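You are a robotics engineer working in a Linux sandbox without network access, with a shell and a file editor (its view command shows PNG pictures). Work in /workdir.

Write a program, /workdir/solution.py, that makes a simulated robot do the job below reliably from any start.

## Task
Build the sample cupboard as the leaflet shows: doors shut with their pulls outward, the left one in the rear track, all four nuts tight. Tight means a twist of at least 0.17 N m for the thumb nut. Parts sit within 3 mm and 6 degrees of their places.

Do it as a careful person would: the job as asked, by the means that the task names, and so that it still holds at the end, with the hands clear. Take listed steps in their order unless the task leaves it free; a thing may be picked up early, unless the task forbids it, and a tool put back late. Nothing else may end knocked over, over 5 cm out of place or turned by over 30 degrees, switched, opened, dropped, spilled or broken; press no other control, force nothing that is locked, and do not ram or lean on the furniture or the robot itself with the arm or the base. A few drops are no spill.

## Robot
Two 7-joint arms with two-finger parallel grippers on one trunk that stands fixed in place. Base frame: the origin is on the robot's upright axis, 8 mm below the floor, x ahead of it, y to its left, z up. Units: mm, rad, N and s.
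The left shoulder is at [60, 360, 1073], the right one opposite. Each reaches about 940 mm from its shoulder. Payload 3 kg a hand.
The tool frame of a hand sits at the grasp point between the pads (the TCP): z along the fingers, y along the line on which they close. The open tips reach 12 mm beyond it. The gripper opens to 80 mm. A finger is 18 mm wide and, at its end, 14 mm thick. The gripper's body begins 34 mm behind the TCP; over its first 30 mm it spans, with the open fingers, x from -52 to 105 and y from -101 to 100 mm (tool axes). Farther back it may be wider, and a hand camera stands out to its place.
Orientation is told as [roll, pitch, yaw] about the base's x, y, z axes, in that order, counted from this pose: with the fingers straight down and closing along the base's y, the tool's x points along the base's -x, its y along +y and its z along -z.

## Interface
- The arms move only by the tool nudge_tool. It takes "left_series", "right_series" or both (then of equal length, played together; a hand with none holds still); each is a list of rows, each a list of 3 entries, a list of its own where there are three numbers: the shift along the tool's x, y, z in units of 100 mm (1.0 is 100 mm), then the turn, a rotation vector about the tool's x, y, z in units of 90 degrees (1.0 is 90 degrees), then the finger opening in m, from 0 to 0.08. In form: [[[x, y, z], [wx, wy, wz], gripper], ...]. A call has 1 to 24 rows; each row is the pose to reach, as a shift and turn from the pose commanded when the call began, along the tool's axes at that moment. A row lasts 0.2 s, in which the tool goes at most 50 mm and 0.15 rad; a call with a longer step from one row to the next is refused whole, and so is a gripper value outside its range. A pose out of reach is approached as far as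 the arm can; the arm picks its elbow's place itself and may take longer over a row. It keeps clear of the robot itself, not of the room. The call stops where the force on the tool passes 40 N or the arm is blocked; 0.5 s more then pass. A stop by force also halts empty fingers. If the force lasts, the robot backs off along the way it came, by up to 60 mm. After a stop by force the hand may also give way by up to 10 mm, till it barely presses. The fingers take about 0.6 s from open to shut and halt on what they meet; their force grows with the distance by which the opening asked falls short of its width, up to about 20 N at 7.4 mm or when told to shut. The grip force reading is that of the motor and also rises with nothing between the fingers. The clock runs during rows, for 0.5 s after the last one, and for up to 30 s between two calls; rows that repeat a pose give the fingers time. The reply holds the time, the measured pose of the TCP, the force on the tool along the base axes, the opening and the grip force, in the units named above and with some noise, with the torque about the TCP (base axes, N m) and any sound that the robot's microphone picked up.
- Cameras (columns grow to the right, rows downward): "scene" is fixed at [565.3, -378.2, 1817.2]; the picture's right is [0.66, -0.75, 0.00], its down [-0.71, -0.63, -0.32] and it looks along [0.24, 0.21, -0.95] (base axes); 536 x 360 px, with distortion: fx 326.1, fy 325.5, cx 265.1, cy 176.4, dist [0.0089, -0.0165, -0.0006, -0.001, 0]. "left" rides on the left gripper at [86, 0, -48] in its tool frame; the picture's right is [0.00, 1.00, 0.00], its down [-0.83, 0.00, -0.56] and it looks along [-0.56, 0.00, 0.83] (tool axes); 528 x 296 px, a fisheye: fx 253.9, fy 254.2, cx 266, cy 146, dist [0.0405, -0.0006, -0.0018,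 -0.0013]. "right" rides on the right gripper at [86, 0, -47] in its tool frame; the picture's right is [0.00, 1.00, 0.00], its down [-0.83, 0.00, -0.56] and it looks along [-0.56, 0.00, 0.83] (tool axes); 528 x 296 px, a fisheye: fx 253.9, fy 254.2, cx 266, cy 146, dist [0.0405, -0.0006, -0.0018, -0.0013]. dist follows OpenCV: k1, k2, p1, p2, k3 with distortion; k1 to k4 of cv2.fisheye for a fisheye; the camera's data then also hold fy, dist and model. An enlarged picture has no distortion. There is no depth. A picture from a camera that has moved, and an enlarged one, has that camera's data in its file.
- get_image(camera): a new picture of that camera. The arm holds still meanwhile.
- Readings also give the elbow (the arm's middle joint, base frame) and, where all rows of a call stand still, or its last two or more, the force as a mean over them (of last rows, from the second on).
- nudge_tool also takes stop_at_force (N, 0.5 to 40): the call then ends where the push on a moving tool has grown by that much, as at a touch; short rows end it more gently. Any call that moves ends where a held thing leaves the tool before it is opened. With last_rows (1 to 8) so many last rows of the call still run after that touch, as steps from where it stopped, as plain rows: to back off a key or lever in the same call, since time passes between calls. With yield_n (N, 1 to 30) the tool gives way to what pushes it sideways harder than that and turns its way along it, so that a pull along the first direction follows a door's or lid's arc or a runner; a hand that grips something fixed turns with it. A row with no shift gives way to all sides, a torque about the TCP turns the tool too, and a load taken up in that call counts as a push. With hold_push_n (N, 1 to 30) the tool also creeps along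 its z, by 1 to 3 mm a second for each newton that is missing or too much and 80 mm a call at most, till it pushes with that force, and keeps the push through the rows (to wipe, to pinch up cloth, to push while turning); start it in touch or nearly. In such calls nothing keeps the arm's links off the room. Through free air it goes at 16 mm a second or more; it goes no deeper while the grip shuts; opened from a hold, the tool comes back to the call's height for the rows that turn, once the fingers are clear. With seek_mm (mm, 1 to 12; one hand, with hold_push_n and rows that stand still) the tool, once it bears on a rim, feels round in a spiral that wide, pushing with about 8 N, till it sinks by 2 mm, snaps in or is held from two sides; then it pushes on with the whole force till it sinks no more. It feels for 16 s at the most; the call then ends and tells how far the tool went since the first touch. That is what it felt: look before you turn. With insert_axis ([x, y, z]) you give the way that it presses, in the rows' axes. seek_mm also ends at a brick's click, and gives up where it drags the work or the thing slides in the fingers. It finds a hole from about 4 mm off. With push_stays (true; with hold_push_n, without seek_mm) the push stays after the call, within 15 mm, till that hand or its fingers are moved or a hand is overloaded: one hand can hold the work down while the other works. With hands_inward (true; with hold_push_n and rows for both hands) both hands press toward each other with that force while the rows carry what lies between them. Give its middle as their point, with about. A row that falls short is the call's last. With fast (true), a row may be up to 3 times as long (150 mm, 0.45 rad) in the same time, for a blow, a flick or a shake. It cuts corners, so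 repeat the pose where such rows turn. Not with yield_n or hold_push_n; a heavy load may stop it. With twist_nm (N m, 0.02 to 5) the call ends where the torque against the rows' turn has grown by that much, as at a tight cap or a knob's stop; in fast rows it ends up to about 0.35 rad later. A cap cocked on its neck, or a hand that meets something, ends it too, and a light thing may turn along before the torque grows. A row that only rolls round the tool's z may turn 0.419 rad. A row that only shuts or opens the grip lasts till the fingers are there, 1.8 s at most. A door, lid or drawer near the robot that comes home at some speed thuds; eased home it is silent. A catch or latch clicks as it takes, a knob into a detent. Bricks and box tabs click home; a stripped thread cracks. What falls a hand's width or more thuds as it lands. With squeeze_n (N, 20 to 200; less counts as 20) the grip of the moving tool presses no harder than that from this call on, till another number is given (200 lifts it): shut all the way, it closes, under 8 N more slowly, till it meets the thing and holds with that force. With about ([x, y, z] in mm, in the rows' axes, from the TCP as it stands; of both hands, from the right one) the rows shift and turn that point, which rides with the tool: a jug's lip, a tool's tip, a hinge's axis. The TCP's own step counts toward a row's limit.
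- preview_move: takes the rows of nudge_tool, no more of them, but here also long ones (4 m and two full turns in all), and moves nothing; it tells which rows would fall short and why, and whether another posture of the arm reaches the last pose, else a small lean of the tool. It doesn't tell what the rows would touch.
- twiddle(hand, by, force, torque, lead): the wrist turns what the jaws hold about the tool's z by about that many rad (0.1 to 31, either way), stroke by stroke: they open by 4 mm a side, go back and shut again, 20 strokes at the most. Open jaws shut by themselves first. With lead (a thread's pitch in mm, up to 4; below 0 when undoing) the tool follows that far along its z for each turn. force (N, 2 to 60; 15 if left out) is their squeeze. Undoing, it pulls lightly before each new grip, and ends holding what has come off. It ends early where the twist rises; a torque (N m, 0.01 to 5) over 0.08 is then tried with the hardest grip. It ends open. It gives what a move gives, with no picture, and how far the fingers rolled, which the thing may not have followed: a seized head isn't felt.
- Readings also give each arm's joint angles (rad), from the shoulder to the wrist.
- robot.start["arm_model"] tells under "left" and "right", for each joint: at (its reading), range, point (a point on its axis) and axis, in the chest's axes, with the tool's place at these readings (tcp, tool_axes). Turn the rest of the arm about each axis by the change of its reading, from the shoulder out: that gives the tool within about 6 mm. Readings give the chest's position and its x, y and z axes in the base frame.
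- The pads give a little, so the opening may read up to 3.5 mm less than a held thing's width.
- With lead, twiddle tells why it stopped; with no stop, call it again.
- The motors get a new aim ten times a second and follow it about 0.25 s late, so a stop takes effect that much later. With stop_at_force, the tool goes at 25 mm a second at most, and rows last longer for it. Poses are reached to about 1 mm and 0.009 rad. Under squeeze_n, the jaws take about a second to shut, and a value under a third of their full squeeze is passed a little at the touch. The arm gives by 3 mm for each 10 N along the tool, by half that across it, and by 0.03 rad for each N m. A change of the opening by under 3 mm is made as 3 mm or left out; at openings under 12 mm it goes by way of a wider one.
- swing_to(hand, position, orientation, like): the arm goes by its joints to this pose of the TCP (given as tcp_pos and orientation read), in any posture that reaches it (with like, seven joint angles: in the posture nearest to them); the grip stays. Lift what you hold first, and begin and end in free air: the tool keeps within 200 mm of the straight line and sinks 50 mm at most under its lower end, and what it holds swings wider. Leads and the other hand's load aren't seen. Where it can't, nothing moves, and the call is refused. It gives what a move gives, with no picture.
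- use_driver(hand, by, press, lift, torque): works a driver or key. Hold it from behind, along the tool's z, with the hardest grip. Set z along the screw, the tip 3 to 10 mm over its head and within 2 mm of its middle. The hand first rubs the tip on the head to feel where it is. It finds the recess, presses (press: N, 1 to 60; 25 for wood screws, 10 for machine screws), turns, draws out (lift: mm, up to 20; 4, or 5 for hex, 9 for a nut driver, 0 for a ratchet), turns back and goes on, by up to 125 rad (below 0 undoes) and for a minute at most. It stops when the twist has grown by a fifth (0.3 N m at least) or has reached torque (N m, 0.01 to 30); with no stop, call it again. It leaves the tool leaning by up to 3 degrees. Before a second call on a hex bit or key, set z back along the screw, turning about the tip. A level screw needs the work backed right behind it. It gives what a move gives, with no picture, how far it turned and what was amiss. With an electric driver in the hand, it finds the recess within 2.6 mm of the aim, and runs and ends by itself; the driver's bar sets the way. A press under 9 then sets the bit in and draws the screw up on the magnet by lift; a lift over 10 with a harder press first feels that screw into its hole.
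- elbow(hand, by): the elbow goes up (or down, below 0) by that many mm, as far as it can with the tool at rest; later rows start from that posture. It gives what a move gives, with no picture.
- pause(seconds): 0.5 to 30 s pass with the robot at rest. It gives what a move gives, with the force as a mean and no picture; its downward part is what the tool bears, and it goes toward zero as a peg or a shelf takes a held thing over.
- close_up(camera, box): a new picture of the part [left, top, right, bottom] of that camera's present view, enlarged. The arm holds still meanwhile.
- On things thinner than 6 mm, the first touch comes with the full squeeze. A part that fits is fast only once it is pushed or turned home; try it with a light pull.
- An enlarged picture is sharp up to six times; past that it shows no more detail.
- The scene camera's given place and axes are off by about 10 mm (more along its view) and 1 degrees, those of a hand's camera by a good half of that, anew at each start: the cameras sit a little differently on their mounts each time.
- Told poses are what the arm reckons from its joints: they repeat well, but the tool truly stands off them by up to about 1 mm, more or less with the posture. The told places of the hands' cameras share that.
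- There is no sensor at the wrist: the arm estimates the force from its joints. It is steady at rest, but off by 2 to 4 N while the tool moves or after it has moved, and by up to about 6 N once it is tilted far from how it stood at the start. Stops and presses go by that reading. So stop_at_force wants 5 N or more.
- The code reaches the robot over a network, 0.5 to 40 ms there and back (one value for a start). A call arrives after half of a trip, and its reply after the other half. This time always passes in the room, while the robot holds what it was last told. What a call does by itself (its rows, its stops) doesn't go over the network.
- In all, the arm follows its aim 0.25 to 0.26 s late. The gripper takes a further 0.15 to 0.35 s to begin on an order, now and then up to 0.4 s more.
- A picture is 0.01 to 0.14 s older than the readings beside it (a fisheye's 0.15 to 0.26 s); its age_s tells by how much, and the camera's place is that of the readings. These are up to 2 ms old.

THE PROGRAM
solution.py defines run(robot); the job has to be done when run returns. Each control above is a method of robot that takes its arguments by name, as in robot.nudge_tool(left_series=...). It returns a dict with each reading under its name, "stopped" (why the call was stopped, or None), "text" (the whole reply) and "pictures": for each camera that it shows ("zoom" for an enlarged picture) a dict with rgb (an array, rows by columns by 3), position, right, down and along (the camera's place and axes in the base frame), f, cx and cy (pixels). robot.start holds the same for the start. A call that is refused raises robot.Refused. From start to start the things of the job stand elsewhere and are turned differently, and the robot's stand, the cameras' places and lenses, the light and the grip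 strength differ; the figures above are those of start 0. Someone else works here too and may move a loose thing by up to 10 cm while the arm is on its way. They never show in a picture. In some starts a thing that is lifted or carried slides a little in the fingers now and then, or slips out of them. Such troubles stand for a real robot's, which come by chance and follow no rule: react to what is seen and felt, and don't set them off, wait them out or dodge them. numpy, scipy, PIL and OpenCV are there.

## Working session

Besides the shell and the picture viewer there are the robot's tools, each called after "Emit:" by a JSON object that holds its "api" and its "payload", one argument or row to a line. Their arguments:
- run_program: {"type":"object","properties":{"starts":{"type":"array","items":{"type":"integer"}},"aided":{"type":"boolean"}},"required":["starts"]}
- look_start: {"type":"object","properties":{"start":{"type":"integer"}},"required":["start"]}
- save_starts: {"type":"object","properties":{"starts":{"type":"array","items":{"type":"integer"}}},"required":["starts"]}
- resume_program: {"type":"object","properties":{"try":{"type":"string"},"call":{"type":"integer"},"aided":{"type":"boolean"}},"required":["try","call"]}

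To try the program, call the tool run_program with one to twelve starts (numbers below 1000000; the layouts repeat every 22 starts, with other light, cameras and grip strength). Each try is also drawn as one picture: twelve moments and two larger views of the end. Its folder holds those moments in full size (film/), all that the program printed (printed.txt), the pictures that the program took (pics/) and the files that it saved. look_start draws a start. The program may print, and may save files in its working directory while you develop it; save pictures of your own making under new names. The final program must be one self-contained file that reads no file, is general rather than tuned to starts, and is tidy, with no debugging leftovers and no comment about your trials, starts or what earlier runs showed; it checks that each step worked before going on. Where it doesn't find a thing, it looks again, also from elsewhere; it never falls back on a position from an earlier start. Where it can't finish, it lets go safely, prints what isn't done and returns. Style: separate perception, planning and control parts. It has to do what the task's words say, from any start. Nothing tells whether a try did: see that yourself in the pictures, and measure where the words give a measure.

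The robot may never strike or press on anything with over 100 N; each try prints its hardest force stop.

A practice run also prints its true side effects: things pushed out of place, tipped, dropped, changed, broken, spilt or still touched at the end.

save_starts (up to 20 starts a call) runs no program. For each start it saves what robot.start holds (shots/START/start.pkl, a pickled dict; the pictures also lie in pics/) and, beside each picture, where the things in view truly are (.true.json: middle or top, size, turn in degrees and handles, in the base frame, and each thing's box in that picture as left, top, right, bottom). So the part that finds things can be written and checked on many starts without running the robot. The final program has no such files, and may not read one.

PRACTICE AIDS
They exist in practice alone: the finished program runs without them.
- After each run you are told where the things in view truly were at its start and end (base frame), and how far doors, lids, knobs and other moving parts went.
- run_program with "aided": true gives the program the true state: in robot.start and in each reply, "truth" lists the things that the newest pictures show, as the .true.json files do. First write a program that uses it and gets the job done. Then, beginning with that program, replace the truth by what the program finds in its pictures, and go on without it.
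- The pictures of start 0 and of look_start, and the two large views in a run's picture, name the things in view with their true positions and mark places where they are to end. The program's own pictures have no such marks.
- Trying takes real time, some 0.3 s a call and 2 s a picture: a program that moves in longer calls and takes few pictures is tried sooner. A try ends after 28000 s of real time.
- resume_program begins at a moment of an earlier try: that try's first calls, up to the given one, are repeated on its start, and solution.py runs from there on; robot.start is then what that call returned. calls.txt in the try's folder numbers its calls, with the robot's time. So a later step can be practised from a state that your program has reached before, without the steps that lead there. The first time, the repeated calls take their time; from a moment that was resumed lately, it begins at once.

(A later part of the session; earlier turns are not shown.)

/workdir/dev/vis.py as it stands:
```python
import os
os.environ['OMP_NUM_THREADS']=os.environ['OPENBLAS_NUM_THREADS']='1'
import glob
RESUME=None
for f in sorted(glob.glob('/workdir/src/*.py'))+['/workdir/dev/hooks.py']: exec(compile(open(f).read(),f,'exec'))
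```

```bash
cd /workdir && cat src/50_control.py src/52_mover.py src/54_survey.py
```

```text
# ======================================================================
# Control
# ======================================================================

ROW_LENGTH, ROW_ANGLE, ROWS_A_CALL = 45.0, 0.142, 20
WIDE_OPEN = 80.0
SURROUNDINGS = 55.0 * np.vstack([np.eye(3), -np.eye(3)])    # a view shows at least so much round its target


class Camera:
    """A hand's fisheye camera."""

    def __init__(self, picture, tool):
        self.mount = inverse(tool) @ camera_pose(picture)
        self.offset = Offset(np.eye(4))
        self.focal = picture["f"]
        self.centre = np.array([picture["cx"], picture["cy"]])
        self.distortion = np.r_[np.array(picture["dist"])[3::-1], 1.0]
        self.size = np.array(np.shape(picture["rgb"])[1::-1])

    def pose(self, tool):
        return tool @ self.mount @ self.offset.pose

    def pixels(self, tool, points):
        local = apply(inverse(self.pose(tool)), points)
        angle = np.minimum(1.4, np.arctan2(np.linalg.norm(local[:, :2], axis=1), local[:, 2]))
        radius = self.focal * angle * np.polyval(self.distortion, angle ** 2)
        return self.centre + radius[:, None] * unit(local[:, :2])

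    def would_see(self, tool, points, bodies):
        """Which points would be in the picture, with none of the bodies before them."""
        pixels = self.pixels(tool, points)
        seen = ((pixels > 4) & (pixels < self.size - 4)).all(1)
        return unhidden(points, seen, self.pose(tool)[:3, 3], [*hand_bodies(tool, WIDE_OPEN)[:2], *bodies], -0.3)


class Link:
    """The robot's two arms; every reply updates the readings of both."""

    def __init__(self, robot):
        self.robot = robot
        self.arms = [Arm(self, side, robot.start) for side in SIDES]

    def other(self, arm):
        return without(self.arms, arm)[0]

    def call(self, control, **arguments):
        try:
            reply = getattr(self.robot, control)(**arguments)
        except self.robot.Refused as refusal:
            raise Trouble(f"the robot refused {control}: {refusal}") from refusal
        for arm in self.arms:
            arm.read(reply)
        return reply


class Arm:
    """One arm: its readings, the pose last commanded, its camera and what it holds."""

    def __init__(self, link, side, start):
        self.link, self.side = link, side
        self.sign = 1 if side == "left" else -1
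        self.part = self.hold = self.origin = None
        self.read(start)
        self.aim, self.opening = self.tool, min(self.gap, WIDE_OPEN)
        self.at_rest = True
        model = start["arm_model"][side]
        chest = pose(start["chest position"], Rotation.from_matrix(np.transpose(start["chest axes"])).as_rotvec())
        self.chain = Chain(model, chest, self.tool)
        self.shoulder = self.chain.points[0]
        self.wall = at(y=abs(self.shoulder[1]) + ELBOW_SIZE + 20)      # supposed to be close by till it is seen
        self.roll_range = np.sort(np.sign(np.dot(model["axis"][-1], model["tool_axes"][2])) * np.array(model["range"][-1]))
        self.camera = Camera(start["pictures"][side], self.tool)
        self.homes = [self.before_shoulder(250, inward, 110) for inward in (80, -30, -150)]

    def wall_gap(self, point):
        return (self.wall[:3, 3] - point) @ self.wall[:3, 1]

    def before_shoulder(self, ahead, inward, up):
        """The pose with the fingers down at this offset from the shoulder."""
        return pose(self.shoulder + (ahead, -self.sign * inward, up)) @ FINGERS_DOWN

    def read(self, reply):
        if f"{self.side}_tcp_pos" in reply:
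            turn = Rotation.from_euler("xyz", reply[f"{self.side}_orientation"]).as_rotvec()
            self.stands_at(pose(reply[f"{self.side}_tcp_pos"], turn) @ FINGERS_DOWN)
            self.force = np.array(reply[f"{self.side}_contact_force"])
            self.moment = np.array(reply[f"{self.side}_moment"])
            self.joints = np.array(reply[f"{self.side}_joint angles"])
            self.gap = max(0.0, reply[f"{self.side}_finger_gap"])

    def stands_at(self, tool):
        self.tool = tool
        if self.part:
            self.part.pose = tool @ self.hold

    @property
    def load(self):
        """What the hand holds, in the tool's frame."""
        return Body(self.part.shape, self.hold) if self.part else None

    def bodies(self, tool=None):
        """The arm and its load, as they stand or as they would with the tool elsewhere."""
        tool = self.tool if tool is None else tool
        return Posture(self, tool).bodies(self.gap) + ([Body(self.part.shape, tool @ self.hold)] if self.part else [])

    def _series(self, frames):
        steps = [step_between(self.aim, frame) for frame in frames]
        return {f"{self.side}_series": [[(step[:3] / 100).tolist(), (step[3:] / (np.pi / 2)).tolist(), self.opening / 1000]
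                                        for step in steps]}

    def _drive(self, control, goal, **arguments):
        """Makes a call that moves the tool; tells whether it got to the goal."""
        reply = self.link.call(control, **arguments)
        arrived = not reply["stopped"] and not any("out of reach" in key for key in reply)
        self.aim, self.at_rest = goal if arrived else self.tool, False
        if self.part and self.gap < HANDLING[self.part.shape].thickness / 2:
            part, self.part = self.part, None
            dbg("SLIP", ps(part.pose), ps(self.origin), reply["stopped"])  #DBG
            part.pose = self.origin
            raise Trouble(f"the {part.shape.name} slipped out of the fingers")
        return arrived

    def follow(self, frames, **limits):
        """Leads the tool through the poses, one a row; tells whether it got to the end."""
        batches = [frames[first:first + ROWS_A_CALL] for first in range(0, len(frames), ROWS_A_CALL)]
        return all(self._drive("nudge_tool", batch[-1], **self._series(batch), **limits) for batch in batches)

    def move(self, goal, row=ROW_LENGTH, **limits):
        return self.follow(between(self.aim, goal, row, ROW_ANGLE), **limits)

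    def travel(self, frames):
        """Follows a route of close poses, fast but gently at both ends; tells whether the arm could reach them all."""
        rows = [self.aim]
        for k, (frame, following) in enumerate(zip(frames, frames[1:])):
            length, angle = distance(rows[-1], following)
            if length > ROW_LENGTH or angle > ROW_ANGLE or k in (0, len(frames) - 2):
                rows.append(frame)
        rows = rows[1:] + frames[-1:]
        while rows:
            batch = rows[:self.set_elbow(rows[:ROWS_A_CALL])]
            if not batch or any("fall short" in key for key in self.link.call("preview_move", **self._series(batch))):
                dbg("SHORT", self.side, len(batch), len(rows))  #DBG
                return False
            if not self.follow(batch):
                raise Trouble(f"the {self.side} arm was stopped on its way")
            rows = rows[len(batch):]
        self.set_elbow([self.aim])
        return True

    def set_elbow(self, rows):
        """Swivels the elbow, if that helps it to keep to its plan along the rows; tells how many it can then do."""
        joints, count = plan_swivel(self, rows)
        if joints is not self.joints:
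            turn = Rotation.from_matrix((self.aim @ FINGERS_DOWN)[:3, :3]).as_euler("xyz")
            if not self._drive("swing_to", self.aim, hand=self.side, position=self.aim[:3, 3].tolist(),
                               orientation=turn.tolist(), like=joints.tolist()):
                raise Trouble(f"the {self.side} elbow was stopped")
        return count

    def twiddle(self, angle, pitch, torque):
        """Screws down what is between the open fingers; tells why it stopped, if it did."""
        reply = self.link.call("twiddle", hand=self.side, by=angle, lead=pitch, torque=torque)
        dbg("  twiddle", round(angle, 1), (self.tool - self.aim)[:3, 3], self.gap, reply["stopped"], extra(reply))  #DBG
        self.aim, self.at_rest = self.tool, False
        return reply["stopped"] or ""

    def set_fingers(self, opening):
        """Opens or shuts the fingers and waits till they have stopped."""
        self.opening = opening
        self.follow([self.aim] * 3)
        for _ in range(4):
            before = self.gap
            if abs(self.gap - opening) < 3:
                return
            self.follow([self.aim])
            if abs(self.gap - before) < 0.5:
                return

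    def rest(self):
        if not self.at_rest:
            self.link.call("pause", seconds=0.7)
            for arm in self.link.arms:
                arm.at_rest = True

    def _close_up(self, box):
        for arm in self.link.arms:
            arm.rest()
        picture = self.link.call("close_up", camera=self.side, box=np.ravel(box).tolist())["pictures"]["zoom"]
        self.stands_at(camera_pose(picture) @ inverse(self.camera.mount))
        return picture

    def exact_tool(self):
        """The tool's pose as told with a picture, which is steadier than the readings."""
        self._close_up([self.camera.centre - 20, self.camera.centre + 20])
        return self.tool

    def look(self, *targets, offset=None):
        """An enlarged view of each set of points that lies before the camera."""
        views = []
        for points in targets:
            pixels = self.camera.pixels(self.tool, np.vstack([points, np.mean(points, axis=0) + SURROUNDINGS]))
            box = np.clip([pixels.min(0) - 4, pixels.max(0) + 4], 0, self.camera.size)
            if (box[1] - box[0]).min() >= 8:
                picture = self._close_up(box)
                arms = hand_bodies(self.tool, self.gap)[:2] + self.link.other(self).bodies()[:6]
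                views.append(View(picture, offset or self.camera.offset, arms))
        return views


class Mover:
    """Takes the arms about the scene on free ways."""

    def __init__(self, link, scene):
        self.link, self.scene = link, scene

    def space(self, arm, others_tools=(None,), arm_gap=ARM_GAP):
        """Where the arm can go while the other one stands as it does, or at any of these poses."""
        other = self.link.other(arm)
        return Space(arm, without(self.scene.obstacles, arm.part, other.part), arm.opening or arm.gap, arm.load,
                     [body for tool in others_tools for body in other.bodies(tool)], arm_gap)

    def alone(self, arm):
        return self.space(arm, ()).admitting(arm.aim)

    def try_to_go(self, arm, goal):
        """Goes there if there is a free way, and tells whether there was."""
        route = self.space(arm).admitting(arm.aim).route(arm.aim, goal)
        return route is not None and arm.travel(route)

    def go(self, arm, *goals):
        """Goes to the first of the goals that it has a way to; the other arm makes way if need be."""
        other = self.link.other(arm)
        for home in [None, *other.homes]:
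            if (home is None or self.try_to_go(other, home)) and any(self.try_to_go(arm, goal) for goal in goals):
                return
        raise Trouble(f"the {arm.side} arm has no free way")

    def park(self, arm):
        self.go(arm, *arm.homes)

    def make_way(self, arm, tools):
        """Takes the other arm back, as far as it takes to be well clear of this one at all these poses."""
        other, bodies = self.link.other(arm), [body for tool in tools for body in arm.bodies(tool)]
        self.go(other, *sorted(other.homes, key=lambda home: -clearance(bodies, other.bodies(home), 3 * ARM_GAP)))

    def go_over(self, arm, tool, least, then=()):
        """Goes to at least so high over a pose, with the other arm clear of it and of the poses after."""
        above = self.alone(arm).clear_above(tool, least)
        if above is None:
            raise Trouble(f"the {arm.side} hand has no room to come down")
        self.make_way(arm, [tool, above, *then])
        self.go(arm, above)

    def rise(self, arm, least=0.0):
        """Goes straight up till the arm can travel."""
        above = self.alone(arm).clear_above(arm.aim, least)
        if above is None or not arm.move(above, 15):
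            raise Trouble(f"the {arm.side} hand can't rise")


# ======================================================================
# Looking round
# ======================================================================

USUAL_TABLE = 745.0
OVERLOOKS = ((340, 120, 130), (440, 160, 110), (280, 80, 170))      # ahead of, inside and above the shoulder
# Where the base is seen from to calibrate a camera: bearing, distance, height and the hand's turn.
CALIBRATION_STANDS = ((0.0, 200, 330, (0, 0, 0)), (0.3, 130, 270, (0, 0, 0.5)), (0.0, 230, 260, (0, -0.45, 0)),
                      (-0.5, 150, 280, (0, 0, -0.4)), (-0.7, 110, 330, (0.4, 0, 0)), (-1.5, 120, 300, (0, 0, 0)),
                      (-0.3, 260, 300, (0, -0.2, 0.4)), (0.3, 280, 340, (0, -0.2, -0.3)))


def overlook(arm, table):
    """Views of the table before a hand, tile by tile, and a last one of what stands behind."""
    x, y = arm.tool[:2, 3]
    tiles = [(around(x + ahead, 340), around(y + arm.sign * aside, 330), (table, table + 60))
             for ahead in (100, 420) for aside in (-220, 80, 380)]
    return arm.look(*[list(itertools.product(*tile)) for tile in [*tiles, ((600, 1200), span(800), (table, table + 150))]])


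def first_look(link):
    """Looks over the table, from elsewhere too, till the base is seen: the scene and each hand's views."""
    for spot in OVERLOOKS:
        for arm in sorted(link.arms, key=lambda arm: arm.sign * arm.tool[1, 3]):
            goal = arm.before_shoulder(*spot)
            above = raised(arm.aim, max(0.0, goal[2, 3] - arm.aim[2, 3] - 80))
            arm.travel(between(arm.aim, above, 22, 0.07) + between(above, goal, 22, 0.07))
        looks = [overlook(arm, USUAL_TABLE) for arm in link.arms]
        for views in looks:
            base = find_base(views[:-1], USUAL_TABLE)
            if base:
                return Scene(base), looks
    raise Trouble("the cupboard's base is nowhere to be seen")


class Scout:
    """Takes the cameras where they are needed and keeps the scene up to date."""

    def __init__(self, mover):
        self.mover, self.link, self.scene = mover, mover.link, mover.scene

    def calibrate(self, arm):
        """Finds how the hand's camera sits on its mount, from views of the base and of the fingers."""
        base, offset = self.scene.base, arm.camera.offset
        self.mover.park(self.link.other(arm))
        ahead = np.arctan2(*(base.middle - arm.shoulder)[1::-1])
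        views = []
        for bearing, reach, height, turn in CALIBRATION_STANDS:
            tool = (at(*base.pose[:3, 3], yaw=ahead + arm.sign * bearing)
                    @ pose((-reach, 0, height), np.array(turn) * (arm.sign, 1, arm.sign)) @ FINGERS_DOWN)
            if len(views) < 6 and self.mover.try_to_go(arm, tool):
                views += arm.look(base.corners)
        finger_view, = arm.look(apply(arm.tool, list(itertools.product((-9, 12), span(arm.gap + 52), (-8, 22)))))
        finger_view.arms = []
        marks = Body(finger_marks(round(arm.gap)), arm.tool)
        for _ in range(3):
            score = reconcile([(base, views), (marks, [finger_view])],
                              {base: (8, 8, 8, 0.002, 0.002, 0.05), offset: (8, 8, 8, 0.015, 0.015, 0.015)})
            dbg("calibrated", arm.side, len(views), round(score, 2), ps(base.pose), step_between(at(), offset.pose) * K6)  #DBG
            if score > SEEN:
                base.pose = upright(base.pose)
                return base.pose[2, 3]
        raise Trouble(f"the {arm.side} camera could not be calibrated")

    def survey(self, looks):
        """Calibrates the cameras and finds the kit, beginning with the views that showed the base."""
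        self.scene.table = np.mean([self.calibrate(arm) for arm in self.link.arms])
        for spot in [*OVERLOOKS[1:], OVERLOOKS[0], None]:
            if take_stock(self.scene, [view for views in looks for view in views[:-1]], [views[-1] for views in looks]):
                for arm in self.link.arms:
                    arm.wall = self.scene.corner
                return
            looks = spot and self.look_round(spot)
        raise Trouble("not all parts of the kit are to be seen")

    def look_round(self, spot):
        looks = []
        for arm in self.link.arms:
            self.mover.park(arm)
        for arm in self.link.arms:
            self.mover.try_to_go(arm, arm.before_shoulder(*spot))
            looks.append(overlook(arm, self.scene.table))
        return looks

    def visit(self, space, probes, count, stands=STANDS):
        """Takes a hand to so many stations that show the probes from different sides; yields at each."""
        arm, been = space.arm, []
        stations = plan_stations(space, probes, self.scene.things + self.link.other(arm).bodies()[:6], stands)
        while stations and len(been) < count:
            station = max(stations, key=lambda s: s.worth_beside(been or stations) if count > 1 else s.worth)
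            stations.remove(station)
            arm.opening = WIDE_OPEN
            if self.mover.try_to_go(arm, station.tool):
                dbg("  station", arm.side, round(np.degrees(station.bearing)), round(1e3 * station.worth, 1), len(stations))  #DBG
                been.append(station)
                yield

    def check_facing(self, arm, top):
        """Looks under the top's long edges, from low down, to see on which side its rails are."""
        self.mover.park(self.link.other(arm))
        underneath = apply(top.pose, list(itertools.product((-123, 123), (-58, -60, -62, 62, 60, 58), [-9.5])))
        evidence = 0.0
        for _ in self.visit(self.mover.space(arm), [underneath[:6], underneath[6:]], 3, STANDS[:0:-1]):
            views = arm.look(top.corners)
            self.measure(top, views)
            evidence += facing_evidence(top, views, self.scene.things)
            dbg("  facing", round(evidence, 1), apply(inverse(top.pose), arm.camera.pose(arm.tool)[:3, 3]))  #DBG
            keep("facing", views=views, part=top, scene=self.scene)  #DBG
            if abs(evidence) > 4:
                break
        if evidence < 0:
            top.pose = top.pose @ HALF_TURN

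    def measure(self, part, views):
        """Measures a resting part where it was last seen."""
        fit = locate(part, views, (3, 3, 0.7, 0.04 if part.shape in PANELS else 0.006, 0.006, 0.03), self.scene.things)
        dbg("  measured", part.shape.name, round(fit.score, 2), step_between(part.pose, fit.pose) * K6)  #DBG
        keep("measure", views=views, part=part, scene=self.scene)  #DBG
        if fit.score < SEEN:
            raise Missing(part)
        self.scene.note(part, fit.pose)

    def searching_looks(self, part):
        """Views of the table round a part's last place, then of all of it."""
        region = np.array([(*(part.middle[:2] + shift), self.scene.table + 20)
                           for shift in itertools.product(range(-150, 151, 50), repeat=2)])
        for arm in sorted(self.link.arms, key=lambda arm: np.linalg.norm(arm.shoulder - part.middle)):
            self.mover.park(self.link.other(arm))
            for _ in self.visit(self.mover.space(arm), [region], 2):
                yield arm.look(np.vstack([region, region + part.shape.height * UP]))
        for spot in OVERLOOKS:
            yield [view for views in self.look_round(spot) for view in views[:-1]]

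    def search(self, part):
        if not any(find_again(self.scene, part, views) for views in self.searching_looks(part)):
            raise Trouble(f"the {part.shape.name} is nowhere to be seen")

    def sight(self, worker, seat, tools):
        """The other hand measures the held part against the cupboard, clear of the worker at these poses."""
        watcher, part, scene = self.link.other(worker), worker.part, self.scene
        rods = apply(scene.base.pose, [(x + 4 * s, y + 4 * s, ROD_TIP - down)
                                       for x, y in ROD_PLACES for s in SIGNS for down in (0, 8, 16)])
        apart = np.linalg.norm((rods - part.middle)[:, :2], axis=1)
        rods = rods[apart < apart.min() + 40]
        space = self.mover.space(watcher, [None, *tools], ARM_GAP + 15)
        views, offsets = [], []
        for _ in self.visit(space, [probes_on(part), probes_on(scene.base), rods], 2):
            offsets.append(Offset(watcher.camera.offset.pose))
            views += watcher.look(scene.base.corners, np.vstack([part.corners, part.corners - 50 * UP]),
                                  offset=offsets[-1])
        tool = worker.exact_tool()
        keep("sight", views=views, part=part, scene=scene, tool=tool, seat=seat, offsets=offsets)  #DBG
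        measure_held(scene, part, tool, [scene.fitted[post] for post in seat.posts], views, offsets)
        dbg("  held", step_between(worker.hold, inverse(tool) @ part.pose) * K6)  #DBG
        worker.hold = inverse(tool) @ part.pose
        dbg("  facing", part.shape in TELLTALES and round(facing_evidence(part, views, scene.things)))  #DBG

    def inspect(self, worker, part):
        views = [view for arm in (worker, self.link.other(worker)) for view in arm.look(part.corners)]
        keep("inspect", views=views, part=part, scene=self.scene)  #DBG
        fit = locate(part, views, (1.5, 1.5, 2, 0.02, 0.01, 0.02), self.scene.things)
        dbg("  inspected", round(fit.score, 2), step_between(part.pose, fit.pose) * K6)  #DBG
```

```bash
cd /workdir && cat src/56_fitter.py src/60_job.py; cat dev/hooks.py dev/rehearse.py build.py
```

```text
# ======================================================================
# Handling the parts
# ======================================================================

TOUCH = 6.0             # the push that counts as a touch
DRAG = 12.0             # the push that a part may need to slide
TIGHT = 0.3             # the twist given to the nuts
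PITCH = 2.0
SEARCH = [(0, 0)] + [(radius * np.sin(angle), radius * np.cos(angle))
                     for radius in (0.8, 1.5) for angle in np.pi / 4 * np.array([0, 4, 2, 6, 1, 5, 3, 7])]


class Fitter:
    """Takes parts up, sets them down and puts them into their seats."""

    def __init__(self, scout):
        self.scout, self.mover, self.link, self.scene = scout, scout.mover, scout.link, scout.scene

    def grasp(self, transfer):
        arm, part, handling = transfer.arm, transfer.part, HANDLING[transfer.part.shape]
        dbg("take", part.shape.name, arm.side, round(transfer.cost, 2), ps(transfer.pick @ FINGERS_DOWN))  #DBG
        arm.opening = handling.opening
        self.mover.go_over(arm, part.pose @ transfer.pick, LOOKOUT, [raised(transfer.goal @ transfer.grasp, 150)])
        self.scout.measure(part, arm.look(part.corners))
        pick = part.pose @ transfer.pick
        if not (arm.move(raised(pick, 45), 15) and arm.move(pick, 5, stop_at_force=DRAG)):
            raise Trouble(f"the fingers met something over the {part.shape.name}")
        arm.set_fingers(0)
        dbg("  gripped", arm.gap, arm.force)  #DBG
        if not -4 < arm.gap - handling.thickness < 5:
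            raise Missing(part, "isn't between the fingers")
        arm.part, arm.hold, arm.origin = part, inverse(transfer.grasp), part.pose

    def straighten(self, arm, lean):
        """Takes the lean out of a hand that holds a far panel, which draws the rack a little nearer."""
        angle = np.clip(lean, *span(2 * RACK_PLAY / WRIST_TO_TCP))
        if abs(angle) > 0.01:
            goal = arm.aim @ at(z=-WRIST_TO_TCP) @ pose(turn=(angle, 0, 0)) @ at(z=WRIST_TO_TCP)
            goal = raised(goal, (arm.aim - goal)[2, 3])
            self.scene.note(arm.part, placed(arm.part.pose, (goal @ arm.hold)[:3, 3]))
            arm.move(goal, 4, stop_at_force=2 * DRAG)

    def take(self, transfer):
        arm, lift = transfer.arm, HANDLING[transfer.part.shape].lift
        self.grasp(transfer)
        if transfer.part.shape is not SHELF:
            self.straighten(arm, step_between(transfer.pick, transfer.grasp)[3])
        if not arm.move(raised(arm.aim, lift), 5, stop_at_force=2 * DRAG):
            raise Trouble(f"the {arm.part.shape.name} doesn't come free")
        dbg("  lifted", arm.gap, arm.force)  #DBG
        self.mover.rise(arm)

    def let_go(self, arm, place):
        """Leaves the held part at that pose."""
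        part, arm.part = arm.part, None
        part.pose = place
        arm.set_fingers(HANDLING[part.shape].thickness + 14)
        self.mover.rise(arm, 30)

    def set_down(self, arm, place):
        self.mover.go_over(arm, place @ inverse(arm.hold), 12)
        arm.move(raised(place, 8) @ inverse(arm.hold), 15)
        arm.move(raised(arm.aim, -9.5), 1.5, stop_at_force=TOUCH)
        self.let_go(arm, place)

    def draw_base(self, transfer):
        arm = transfer.arm
        self.grasp(transfer)
        arm.follow(between(arm.aim, raised(transfer.goal @ transfer.grasp, 1), 5, 0.02), stop_at_force=2 * DRAG)
        base = upright(arm.part.pose)
        self.let_go(arm, raised(base, self.scene.table - base[2, 3]))

    def present(self, transfer, seat):
        """Brings the held part over its seat and measures it there; gives the pose in which it goes down."""
        arm = transfer.arm
        self.mover.go(arm, raised(transfer.goal, seat.hover + 4) @ inverse(arm.hold))
        return self.take_aim(arm, seat)

    def take_aim(self, arm, seat):
        def nearest():
            place = self.scene.place_of(seat) @ at(seat.slide)
            if not seat.shape.symmetry:
                return place @ at(yaw=yaw_of(inverse(place) @ arm.part.pose))
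            return min((place @ at(yaw=yaw) for yaw in even_turns(seat.shape.symmetry)),
                       key=lambda turned: distance(turned, arm.part.pose)[1])

        self.scout.sight(arm, seat, [raised(nearest(), height) @ inverse(arm.hold) for height in (0, seat.hover / 2)])
        return nearest()

    def align(self, arm, goal):
        """Brings the held part's foot to a pose, as near as the arm's steps allow."""
        if not arm.move(goal @ inverse(arm.hold), 5, stop_at_force=DRAG):
            raise Trouble(f"the {arm.part.shape.name} met something on its way down")
        for attempt in range(4):
            lag = (arm.exact_tool() - arm.aim)[:2, 3]
            miss = (goal - arm.part.pose)[:2, 3]
            dbg("  align", miss, lag)  #DBG
            if np.linalg.norm(miss) < 0.55 or attempt == 3:
                break
            arm.move(at(*(miss + lag.clip(-0.2, 0.2))) @ arm.aim)
        dbg("  aligned", step_between(goal, arm.part.pose) * K6, arm.force)  #DBG

    def enter(self, arm, place, mouth):
        """Feels the part's foot into a close fit that begins mouth mm over its place."""
        for shift in SEARCH:
            self.align(arm, raised(place @ at(*shift), mouth + 3))
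            start, rest = arm.aim, arm.force
            free = arm.move(raised(start, -9), 1.0, stop_at_force=TOUCH)
            height = (arm.part.pose - place)[2, 3] - mouth
            dbg("  enter", np.round(shift, 1), free, round(height, 1), arm.force - rest, arm.moment)  #DBG
            if height < -2.5:
                return
            arm.move(start, 3)
        raise Trouble(f"the {arm.part.shape.name} doesn't go in")

    def sink(self, arm, place, drop):
        """Lowers the part along its guides till it stands, or is drop mm over its place."""
        def height():
            return (arm.part.pose - place)[2, 3] - drop

        arm.move(raised(arm.aim, (0 if drop else 2.5) - height()), 4, stop_at_force=DRAG)
        dbg("  sunk", round(height(), 1), arm.force, arm.moment)  #DBG
        if not drop:
            arm.move(raised(arm.aim, -4.5), 1.0, stop_at_force=TOUCH)
        dbg("  seated", round(height(), 1), arm.force, arm.moment)  #DBG
        if height() > 2:
            raise Trouble(f"the {arm.part.shape.name} jams")

    def lower(self, arm, seat, place):
        """Takes the held part down into its seat; gives the pose in which it ends."""
        part = arm.part
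        if part.shape is POST:
            self.enter(arm, place, ROD_TIP - FLOOR)
        arm.move(placed(place, np.r_[place[:2, 3], part.pose[2, 3]]) @ inverse(arm.hold), 5)
        if part.shape is NUT:
            self.screw_on(arm, place, seat.depth)
        else:
            self.enter(arm, place, seat.depth)
            self.sink(arm, place, seat.drop)
        if seat.slide:
            place = place @ at(-seat.slide)
            arm.move(raised(arm.aim, 2.5))
            arm.move(at(*(place - part.pose)[:2, 3]) @ arm.aim, 1.0, stop_at_force=TOUCH)
        return place

    def insert(self, transfer, seat):
        arm, part = transfer.arm, transfer.part
        self.take(transfer)
        for attempt in range(ATTEMPTS):
            try:
                place = self.lower(arm, seat, self.present(transfer, seat))
                break
            except Trouble as trouble:
                if not arm.part or attempt == ATTEMPTS - 1:
                    raise
                dbg("TROUBLE", trouble, where(trouble))  #DBG
                self.mover.rise(arm)
        self.let_go(arm, place)
        self.scene.loose.remove(part)
        self.scene.fitted[seat] = part
        self.scout.inspect(arm, part)

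    def screw_on(self, arm, place, depth):
        self.align(arm, raised(place, depth + 3))
        arm.move(raised(arm.aim, -7.5), 1.0, stop_at_force=TOUCH)
        dbg("  touched", (arm.part.pose - place)[:3, 3], arm.force)  #DBG
        self.mover.make_way(arm, [spun(arm.tool, yaw) for yaw in even_turns(8)])
        for _ in range(8):
            reply = self.link.call("twiddle", hand=arm.side, by=31, lead=PITCH, torque=TIGHT)
            dbg("  twiddle", (arm.part.pose - place)[:3, 3], arm.force, arm.gap, reply["stopped"], extra(reply))  #DBG
            arm.aim = arm.tool
            if reply["stopped"]:
                break


# ======================================================================
# The job
# ======================================================================

ATTEMPTS = 3


class Job:
    """Builds the cupboard in the leaflet's order."""

    def __init__(self, link, scene):
        self.link, self.scene, self.arms = link, scene, link.arms
        self.mover = Mover(link, scene)
        self.scout = Scout(self.mover)
        self.fitter = Fitter(self.scout)

    def put_aside(self, part, seats, workplace):
        """Moves a part to where it is out of the way and can be taken in its turn; tells whether there was room."""
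        transfer = plan_parking(self.arms, part, seats, workplace, self.scene)
        if transfer:
            dbg("aside", ps(part.pose), ps(transfer.goal))  #DBG
            self.fitter.take(transfer)
            self.fitter.set_down(transfer.arm, transfer.goal)
        return bool(transfer)

    def make_room(self):
        """Draws the bare base to where both arms reach it, and moves the parts that it would shut in."""
        scene, movable = self.scene, self.scene.spare(NUT)
        workplace = plan_workplace(self.arms, scene, movable)
        while nut := next((nut for nut in movable if is_in_the_way(nut, scene.base, workplace)
                           or not can_wait(self.arms, nut, NUT_SEATS, workplace, scene)), None):
            movable.remove(nut)
            if not self.put_aside(nut, NUT_SEATS, workplace):
                workplace = plan_workplace(self.arms, scene, movable)
        dbg("workplace", ps(scene.base.pose), ps(workplace))  #DBG
        transfer = plan_dragging(self.arms, scene, workplace)
        if transfer and distance(scene.base.pose, workplace)[0] > 10:
            self.fitter.draw_base(transfer)
        shelf, = scene.spare(SHELF)
        if not can_wait(self.arms, shelf, [SHELF_SEAT], scene.base.pose, scene):
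            self.put_aside(shelf, [SHELF_SEAT], scene.base.pose)

    def plan(self, seats, parts):
        """The seat that is hardest to fill, and the transfer to it; if need be, a part is set nearer first."""
        scene = self.scene
        for part in [None, *parts]:
            if part is None or self.put_aside(part, seats, scene.base.pose):
                plans = plan_fittings(self.arms, seats, parts, scene.base.pose, scene.obstacles)
                if any(plans.values()):
                    return max((plan for plan in plans.items() if plan[1]), key=lambda plan: plan[1].cost)
        raise Trouble(f"no arm can bring the {seats[0].name} to its place")

    def fit_one(self, seats):
        seat, transfer = self.plan(seats, self.scene.spare(seats[0].shape))
        dbg("==", seat.name)  #DBG
        if seat.shape is TOP:
            self.scout.check_facing(transfer.arm, transfer.part)
            seat, transfer = self.plan(seats, [transfer.part])
        self.fitter.insert(transfer, seat)

    def persist(self, step, *arguments):
        """Does a step; after trouble it gets the hands clear, looks for what is missing and tries again."""
        for attempt in range(ATTEMPTS):
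            try:
                return step(*arguments)
            except Trouble as trouble:
                dbg("TROUBLE", trouble, where(trouble))  #DBG
                if attempt == ATTEMPTS - 1 or any(arm.part for arm in self.arms):
                    raise
                for arm in self.arms:
                    arm.set_fingers(max(arm.opening, arm.gap + 14 * (arm.opening == 0)))
                    self.mover.rise(arm)
                if isinstance(trouble, Missing):
                    self.scout.search(trouble.part)

    def build(self):
        for step in STEPS:
            while seats := without(step, *self.scene.fitted):
                keep("job", job=self)  #DBG
                self.persist(self.fit_one, seats)
        for arm in self.arms:
            self.mover.park(arm)


def run(robot):
    link = Link(robot)
    scene, looks = first_look(link)
    job = Job(link, scene)
    job.scout.survey(looks)
    keep("start", job=job)  #DBG
    job.persist(job.make_room)
    job.build()
# dev only
import sys, os, time, pickle, traceback
sys.path.insert(0, '/workdir/dev'); sys.path.insert(0, '/workdir')
from log import Logged, load
from mont import mont
cv2.setNumThreads(1)
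np.set_printoptions(precision=2, suppress=True, linewidth=200)
K6 = np.array([1, 1, 1, 1e3, 1e3, 1e3])
DEV = dict(robot=None, log=None, shots=0)
def ps(T): return '(%.1f %.1f %.1f|%.3f %.3f y%.2f)' % (*T[:3, 3], *(T[:2, 2]), np.degrees(yaw_of(T)))
def dbg(*a):
    r = DEV['robot']
    if r is None:
        if DEV.get('loud'): print(*a)
        return
    print('[%d %.0fs c%.0f]' % (r.n, r.clock, time.process_time()), *a, file=DEV['log'], flush=True)
def registry():
    g = globals(); reg = {}
    for k, v in list(g.items()):
        if isinstance(v, Shape) and k.isupper(): reg['shape:' + v.name] = v
    for step in STEPS:
        for seat in step: reg['seat:' + seat.name] = seat
    return reg
def _view_state(v):
    d = {k: x for k, x in v.__dict__.items() if k not in ('edges', 'edge_distances', 'image')}
    return d
def _view_set(v, d):
    v.__dict__.update(d); v.image = cv2.GaussianBlur(np.float32(cv2.imread(d['file'])[:, :, ::-1]), (0, 0), 0.6)
_view_init = View.__init__
def _view_new(v, picture, *a, **k):
    _view_init(v, picture, *a, **k); v.file = picture.get('file')
View.__init__, View.__getstate__, View.__setstate__ = _view_new, _view_state, _view_set
def save(name, obj):
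    ids = {id(v): k for k, v in registry().items()}; g = globals()
    class P(pickle.Pickler):
        def persistent_id(s, o):
            if isinstance(o, Logged): return 'robot'
            if isinstance(o, type) and g.get(o.__name__) is o and o.__module__ == Shape.__module__: return 'class:' + o.__name__
            return ids.get(id(o))
    with open(name, 'wb') as f: P(f).dump(obj)
def restore(name):
    reg = registry(); g = globals()
    class U(pickle.Unpickler):
        def persistent_load(s, k): return DEV['robot'] if k == 'robot' else g[k[6:]] if k.startswith('class:') else reg[k]
    with open(name, 'rb') as f: return U(f).load()
def keep(tag, **things):
    if DEV['robot'] is not None: save('%s_%04d.pkl' % (tag, DEV['robot'].n), things)
def draw(view, bodies, others=(), k=1):
    im = cv2.resize(np.clip(view.image, 0, 255).astype(np.uint8)[:, :, ::-1], None, fx=k, fy=k, interpolation=cv2.INTER_CUBIC).copy()
    for b in bodies:
        o = Outline(b, view, [c for c in [*bodies, *others] if c is not b])
        if not len(o): continue
        o.find_edges(4); s = o.matches(np.zeros(len(o)), 0.9)[1]
        for p, q in zip(o.pixels, s):
            x, y = np.round((p + .5) * k - .5).astype(int); im[y:y + 2, x:x + 2] = (0, 255, 0) if q > 0.4 else (0, 0, 255)
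    return im
NAMES = {'cupboard base': BASE, 'corner post': POST, 'back panel': BACK, 'side panel': SIDE, 'sliding door': DOOR, 'divider panel': DIVIDER, 'lipped shelf': SHELF, 'cupboard top': TOP, 'thumb nut': NUT}
def check(bodies, truth):
    return [int(min([np.linalg.norm(b.middle - t['centre']) for b in bodies if b.shape is NAMES[t['name']]], default=999) + .5) for t in truth if t['name'] in NAMES]
_run = run
def run(robot):
    DEV['robot'] = Logged(robot); DEV['log'] = open('dbg.txt', 'w')
    try:
        if RESUME: DEV['robot'].n = int(RESUME[-8:-4]); resume(restore(RESUME))
        else: _run(DEV['robot'])
    except Exception:
        dbg(traceback.format_exc()); print(traceback.format_exc()[-100:])
    dbg('end')
def extra(r): return {k: v for k, v in r.items() if k not in ('text', 'pictures', 'truth', 'stopped', 'clock') and not k.startswith(('left_', 'right_', 'chest'))}
def resume(D):
    job = D['job']
    for arm in job.arms: arm.read(DEV['robot'].start)
    mend(job)
    if 'start_' in RESUME.split('/')[-1]: job.persist(job.make_room)
    job.build()
def blockers(arm, tool, gap, obstacles, margin, load=None):
    P = Posture(arm, tool)
    if P.spare < 0: return ['posture %.0f b%.2f r%.2f' % (P.stretch, P.bend, P.spare_roll)]
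    return ['%s/%s %.0f' % (b.shape.name, o.shape.name, c) for b in P.bodies(gap) + ([Body(load.shape, tool @ load.pose)] if load else []) for o in obstacles for c in [clearance([b], [o])] if c < margin]
def why(arms, part, place, obstacles, square=False, n=6):
    others = without(obstacles, part); out = []; o = HANDLING[part.shape].opening
    for T in Site(arms, part.shape, others).all_transfers(square):
        for yaw in even_turns(part.shape.symmetry or 2):
            a, b = blockers(T.arm, part.pose @ T.grasp, o, others, 2), blockers(T.arm, place @ at(yaw=yaw) @ T.grasp, o, others, 1)
            out.append((-min([9] + [-50 if x.startswith('posture') else float(x.split()[-1]) for x in a + b]), '%s %.2f %s pick %s put %s' % (T.arm.side, T.cost, ps(T.grasp @ FINGERS_DOWN), a[:3], b[:3])))
    print(len(out), 'options'); [print('  ', o[1]) for o in sorted(out)[:n]]
def where(e): return '>'.join(f.name for f in traceback.extract_tb(e.__traceback__)[1:])
def mend(job):
    for a in job.arms: a.roll_range = np.sort(-a.sign * np.array([-3.64774, 2.07694]))
    for seat, part in job.scene.fitted.items(): part.pose[2, 3] = (job.scene.base.pose @ seat.pose)[2, 3]
"""kinematic rehearsal of the plan with a fake robot"""
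exec(open('/workdir/dev/vis.py').read())
ROWS=[0]
def follow(s,frames,**k):
    ROWS[0]+=len(frames)+2.5
    for a,b in zip([s.aim]+list(frames),frames):
        d=distance(a,b); assert d[0]<50 and d[1]<0.15,d
        if Posture(s,b).stretch>FULL_STRETCH+3 or abs(Posture(s,a).roll-Posture(s,b).roll)>1: print('   !! posture',s.side,ps(b),Posture(s,b).stretch,Posture(s,a).roll,Posture(s,b).roll)
    s.aim=frames[-1]; s.stands_at(s.aim); s.gap=s.opening if s.opening else TH[0]; return True
TH=[8]; Arm.follow=follow; Arm.rest=Arm.raise_elbow=lambda s:None; Arm.exact_tool=lambda s:s.tool; Arm.look=lambda s,*a,**k:[]
def meas(s,part,views): TH[0]=HANDLING[part.shape].thickness
Scout.inspect=lambda *a:None; Scout.measure=meas; measure_held=lambda *a:1; facing_evidence=lambda *a:30
Link.call=lambda s,c,**k:dict(stopped='x')
OUT=[]
def dbg(*a):
    if DEV.get('loud'): print('%.0f'%(time.time()-t),*a)
    if a[0]=='take': OUT.append('%s:%s%.1f'%(a[1].split()[0][:4],a[2][0],a[3]))
    if a[0]=="  facing" and len(a)>2: OUT.append(str(np.int32(a[2])).replace(" ",","))
def chart_image(scene,ghost=()):
    im=np.full((260,480,3),255,np.uint8); k=0.3; P=lambda p:(int(240-p[1]*k),int(260-(p[0]-280)*k))
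    for bodies,col in ((ghost,(200,200,200)),(scene.things+scene.room[:1],(0,0,0))):
        for b in bodies: cv2.polylines(im,[cv2.convexHull(np.array([P(p) for p in b.corners]))],True,col,1)
    for sy in (360,-360): cv2.circle(im,P((60,sy)),int(780*k),(200,200,255),1)
    return im
if __name__=='__main__':
  DEV['loud']='-v' in sys.argv
  for S in [a for a in sys.argv[1:] if a!='-v']:
    if S.isdigit(): scene,link=restore(f'/tmp/S{S}.pkl'); job=Job(link,scene)
    else: job=restore(S)['job']; scene=job.scene
    for a in job.arms: a.homes=[a.before_shoulder(250,i,110) for i in (80,-30,-150)]
    mend(job); t=time.time(); OUT.clear(); ROWS[0]=0; ghost=[Body(b.shape,b.pose) for b in scene.things]
    try:
        try:
            if not scene.fitted: job.make_room()
        finally: cv2.imwrite('/tmp/map%s.png'%(S if S.isdigit() else ''),chart_image(scene,ghost)); OUT.append('[%.0fs]'%(time.time()-t))
        job.build()
    except Exception as e: save(f'/tmp/F{S[-3:]}.pkl',dict(job=job)); OUT.append('TROUBLE '+str(e)+' @'+'>'.join(f.name for f in traceback.extract_tb(e.__traceback__)[2:]))
    print(S,*OUT,'| %.0f s cpu, %.0f s robot'%(time.time()-t,ROWS[0]*.2),flush=True)
"""python3 build.py [final | resume PKL]"""
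import sys,glob,os
text=''.join(open(f).read() for f in sorted(glob.glob('/workdir/src/*.py')))
if sys.argv[1:2]==['final']:
    text=''.join(l for l in text.splitlines(True) if not l.rstrip().endswith('#DBG'))
else:
    text+='\n\nRESUME=%r\n'%(os.path.abspath(sys.argv[2]) if sys.argv[1:2]==['resume'] else None)+open('/workdir/dev/hooks.py').read()
compile(text,'solution.py','exec'); open('/workdir/solution.py','w').write(text); print(len(text.splitlines()),'lines')
```

```bash
cd /workdir && cat dev/log.py dev/vis.py dev/all.sh dev/d dev/ed.py dev/calls.py dev/stops.py dev/nuts.py; ls /tmp/S*.pkl | head -30; ls runs | tail -20; nproc; grep -l "S{" dev/*.py
```

```text
"""dev only: record every call, and load a record again"""
import pickle, glob, cv2, time, copy, os, numpy as np
class Logged:
    def __init__(s, robot):
        s._r=robot; s.Refused=robot.Refused; s.start=robot.start; s._f=open('log.pkl','wb'); s.n=0; s.clock=0; s.truth=None
        os.makedirs('v',exist_ok=True); s._put('start',{},robot.start)
    def _put(s,name,kw,r):
        if isinstance(r,dict):
            r=dict(r); r['pictures']={c:{k:v for k,v in p.items() if k!='rgb'} for c,p in r.get('pictures',{}).items()}
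        pickle.dump((name,kw,r),s._f); s._f.flush()
    def __getattr__(s,name):
        if name.startswith('_'): raise AttributeError(name)
        f=getattr(s._r,name)
        def g(**kw):
            s.n+=1
            try: r=f(**kw)
            except s.Refused as e:
                s._put(name,kw,str(e)); raise
            s.clock=r.get('clock',s.clock)
            for c,p in r.get('pictures',{}).items():
                p['file']=os.path.abspath('v/%04d_%s.png'%(s.n,c)); cv2.imwrite(p['file'],np.asarray(p['rgb'],np.uint8)[:,:,::-1])
            if r.get('truth'): s.truth=r['truth']
            s._put(name,kw,r); return r
        return g
def load(d):
    out=[]
    with open(d+'/log.pkl','rb') as f:
        while True:
            try: out.append(pickle.load(f))
            except Exception: break
    return out
import os
os.environ['OMP_NUM_THREADS']=os.environ['OPENBLAS_NUM_THREADS']='1'
import glob
RESUME=None
for f in sorted(glob.glob('/workdir/src/*.py'))+['/workdir/dev/hooks.py']: exec(compile(open(f).read(),f,'exec'))
cd /workdir; timeout 1500 python3 dev/rehearse.py $(seq 110 120) > /tmp/r1 2>&1 & timeout 1500 python3 dev/rehearse.py $(seq 121 131) > /tmp/r2 2>&1; wait
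cat /tmp/r1 /tmp/r2 | sed -E 's/[a-z]+:[lr]0\.[0-7] //g; s/thum:/n/g; s/corn:/p/g; s/\.[0-9]( |\()/ /g'; python3 mont.py /tmp/a.png 4 0.85 /tmp/map1*.png
#!/bin/bash
# dev/d RUN [grep -E pattern]
grep '^\[' /workdir/runs/$1/dbg.txt | grep -E "${2:-.}" | sed -E 's/ +/ /g; s/ [0-9]+s c[0-9]+\]//; s/^\[//; s/\[ /[/g; s/ \]/]/g' | cut -c1-${W:-170}
def sub(p,*pairs):
    p='/workdir/src/'+p; s=open(p).read()
    for a,b in zip(pairs[::2],pairs[1::2]):
        assert s.count(a)==1,(p,a,s.count(a)); s=s.replace(a,b)
    open(p,'w').write(s)
def cut(p,start,new,end=None):
    p='/workdir/src/'+p; s=open(p).read(); i=s.index(start); j=s.index(end,i+1) if end else len(s)
    open(p,'w').write(s[:i]+new+s[j:])
import sys; sys.path.insert(0,'/workdir/dev')
from log import load
import numpy as np
np.set_printoptions(precision=2,suppress=True,linewidth=220)
L=load('runs/'+sys.argv[1]); a,b=int(sys.argv[2]),int(sys.argv[3])
for i in range(a,min(b+1,len(L))):
    n,kw,r=L[i]
    if not isinstance(r,dict): print(i,n,'REFUSED',r); continue
    side=kw.get('hand') or kw.get('camera') or ('left' if 'left_series' in kw else 'right')
    ex={k:v for k,v in r.items() if k not in ('text','pictures','truth','clock') and not k.startswith(('left_','right_','chest')) and v is not None}
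    k2={k:(len(v) if 'series' in k else v) for k,v in kw.items() if k not in('box',)}
    if n in('close_up','pause') and '-a' not in sys.argv: continue
    print(i,'%.1f'%r.get('clock',0),n[:7],k2,*[r.get(side+'_'+k) for k in ('tcp_pos','orientation','contact_force','finger_gap')+(('joint angles','elbow') if '-j' in sys.argv else ())],ex)
    if '-t' in sys.argv: print(r['text'])
import sys,re; sys.path.insert(0,'/workdir/dev')
from log import load
import numpy as np
np.set_printoptions(precision=2,suppress=True,linewidth=200)
for run in sys.argv[1:]:
    last=None
    for i,(n,kw,r) in enumerate(load('/workdir/runs/'+run)):
        if isinstance(r,str): print(run,i,'REFUSED',r[:200]); continue
        ex=[k for k in r if 'reach' in k]
        if n=='nudge_tool' and 'stop_at_force' not in kw and (r['stopped'] or ex):
            s='left' if 'left_series' in kw else 'right'
            if last is None or i>last+7: print(run[-3:],i,(r['stopped'] or '')[:210],[(k,r[k]) for k in ex],np.array(r[s+'_tcp_pos']),np.array(r[s+'_orientation']),np.array(r[s+'_joint angles']),r[s+'_elbow'])
            last=i
import sys; sys.path.insert(0,'/workdir/dev')
from log import load
import numpy as np
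for run in sys.argv[1:]:
    L=load('runs/'+run); prev=False
    def nut(r,p):
        N=[t for t in r.get('truth',[]) if t['name']=='thumb nut' and np.hypot(*(np.array(t['centre'])-p)[:2])<25]
        return (N[0]['centre'][2],N[0]['yaw'],N[0]['tilt']) if N else None
    z0=[t for t in L[0][2]['truth'] if t['name']=='cupboard base'][0]['foot_top_z'][0]+163
    for i,(n,kw,r) in enumerate(L):
        if n=='twiddle':
            s=kw['hand']; p=np.array(r[s+'_tcp_pos'])
            if not prev:
                j=max(k for k in range(i) if s+'_series' in L[k][1]); q=L[j][2]; N=nut(q,p)
                print('\n',run[-3:],j,'tcp %.1f'%(q[s+'_tcp_pos'][2]-z0),q[s+'_contact_force'][2],bool(q['stopped']),N and N[0]-z0,end=' | ')
            N=nut(r,p); print('%.1f: %.1f'%(r.get('fingers rolled',0),p[2]-z0),N and N[0]-z0,end='; ')
        prev=n=='twiddle'
/tmp/S.pkl
/tmp/S110.pkl
/tmp/S111.pkl
/tmp/S112.pkl
/tmp/S113.pkl
/tmp/S114.pkl
/tmp/S115.pkl
/tmp/S116.pkl
/tmp/S117.pkl
/tmp/S118.pkl
/tmp/S119.pkl
/tmp/S120.pkl
/tmp/S121.pkl
/tmp/S122.pkl
/tmp/S123.pkl
/tmp/S124.pkl
/tmp/S125.pkl
/tmp/S126.pkl
/tmp/S127.pkl
/tmp/S128.pkl
/tmp/S129.pkl
/tmp/S130.pkl
/tmp/S131.pkl
011_start115
011_start118
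011_start122
011_start128
012_start122
013_start122
014_start122
015_start122
016_start132
016_start133
016_start134
016_start135
016_start136
016_start137
016_start138
016_start139
016_start140
016_start141
016_start142
017_start134
2
dev/q2.py
dev/q3.py
dev/q4.py
dev/rehearse.py
dev/synth.py
dev/t5.py
```

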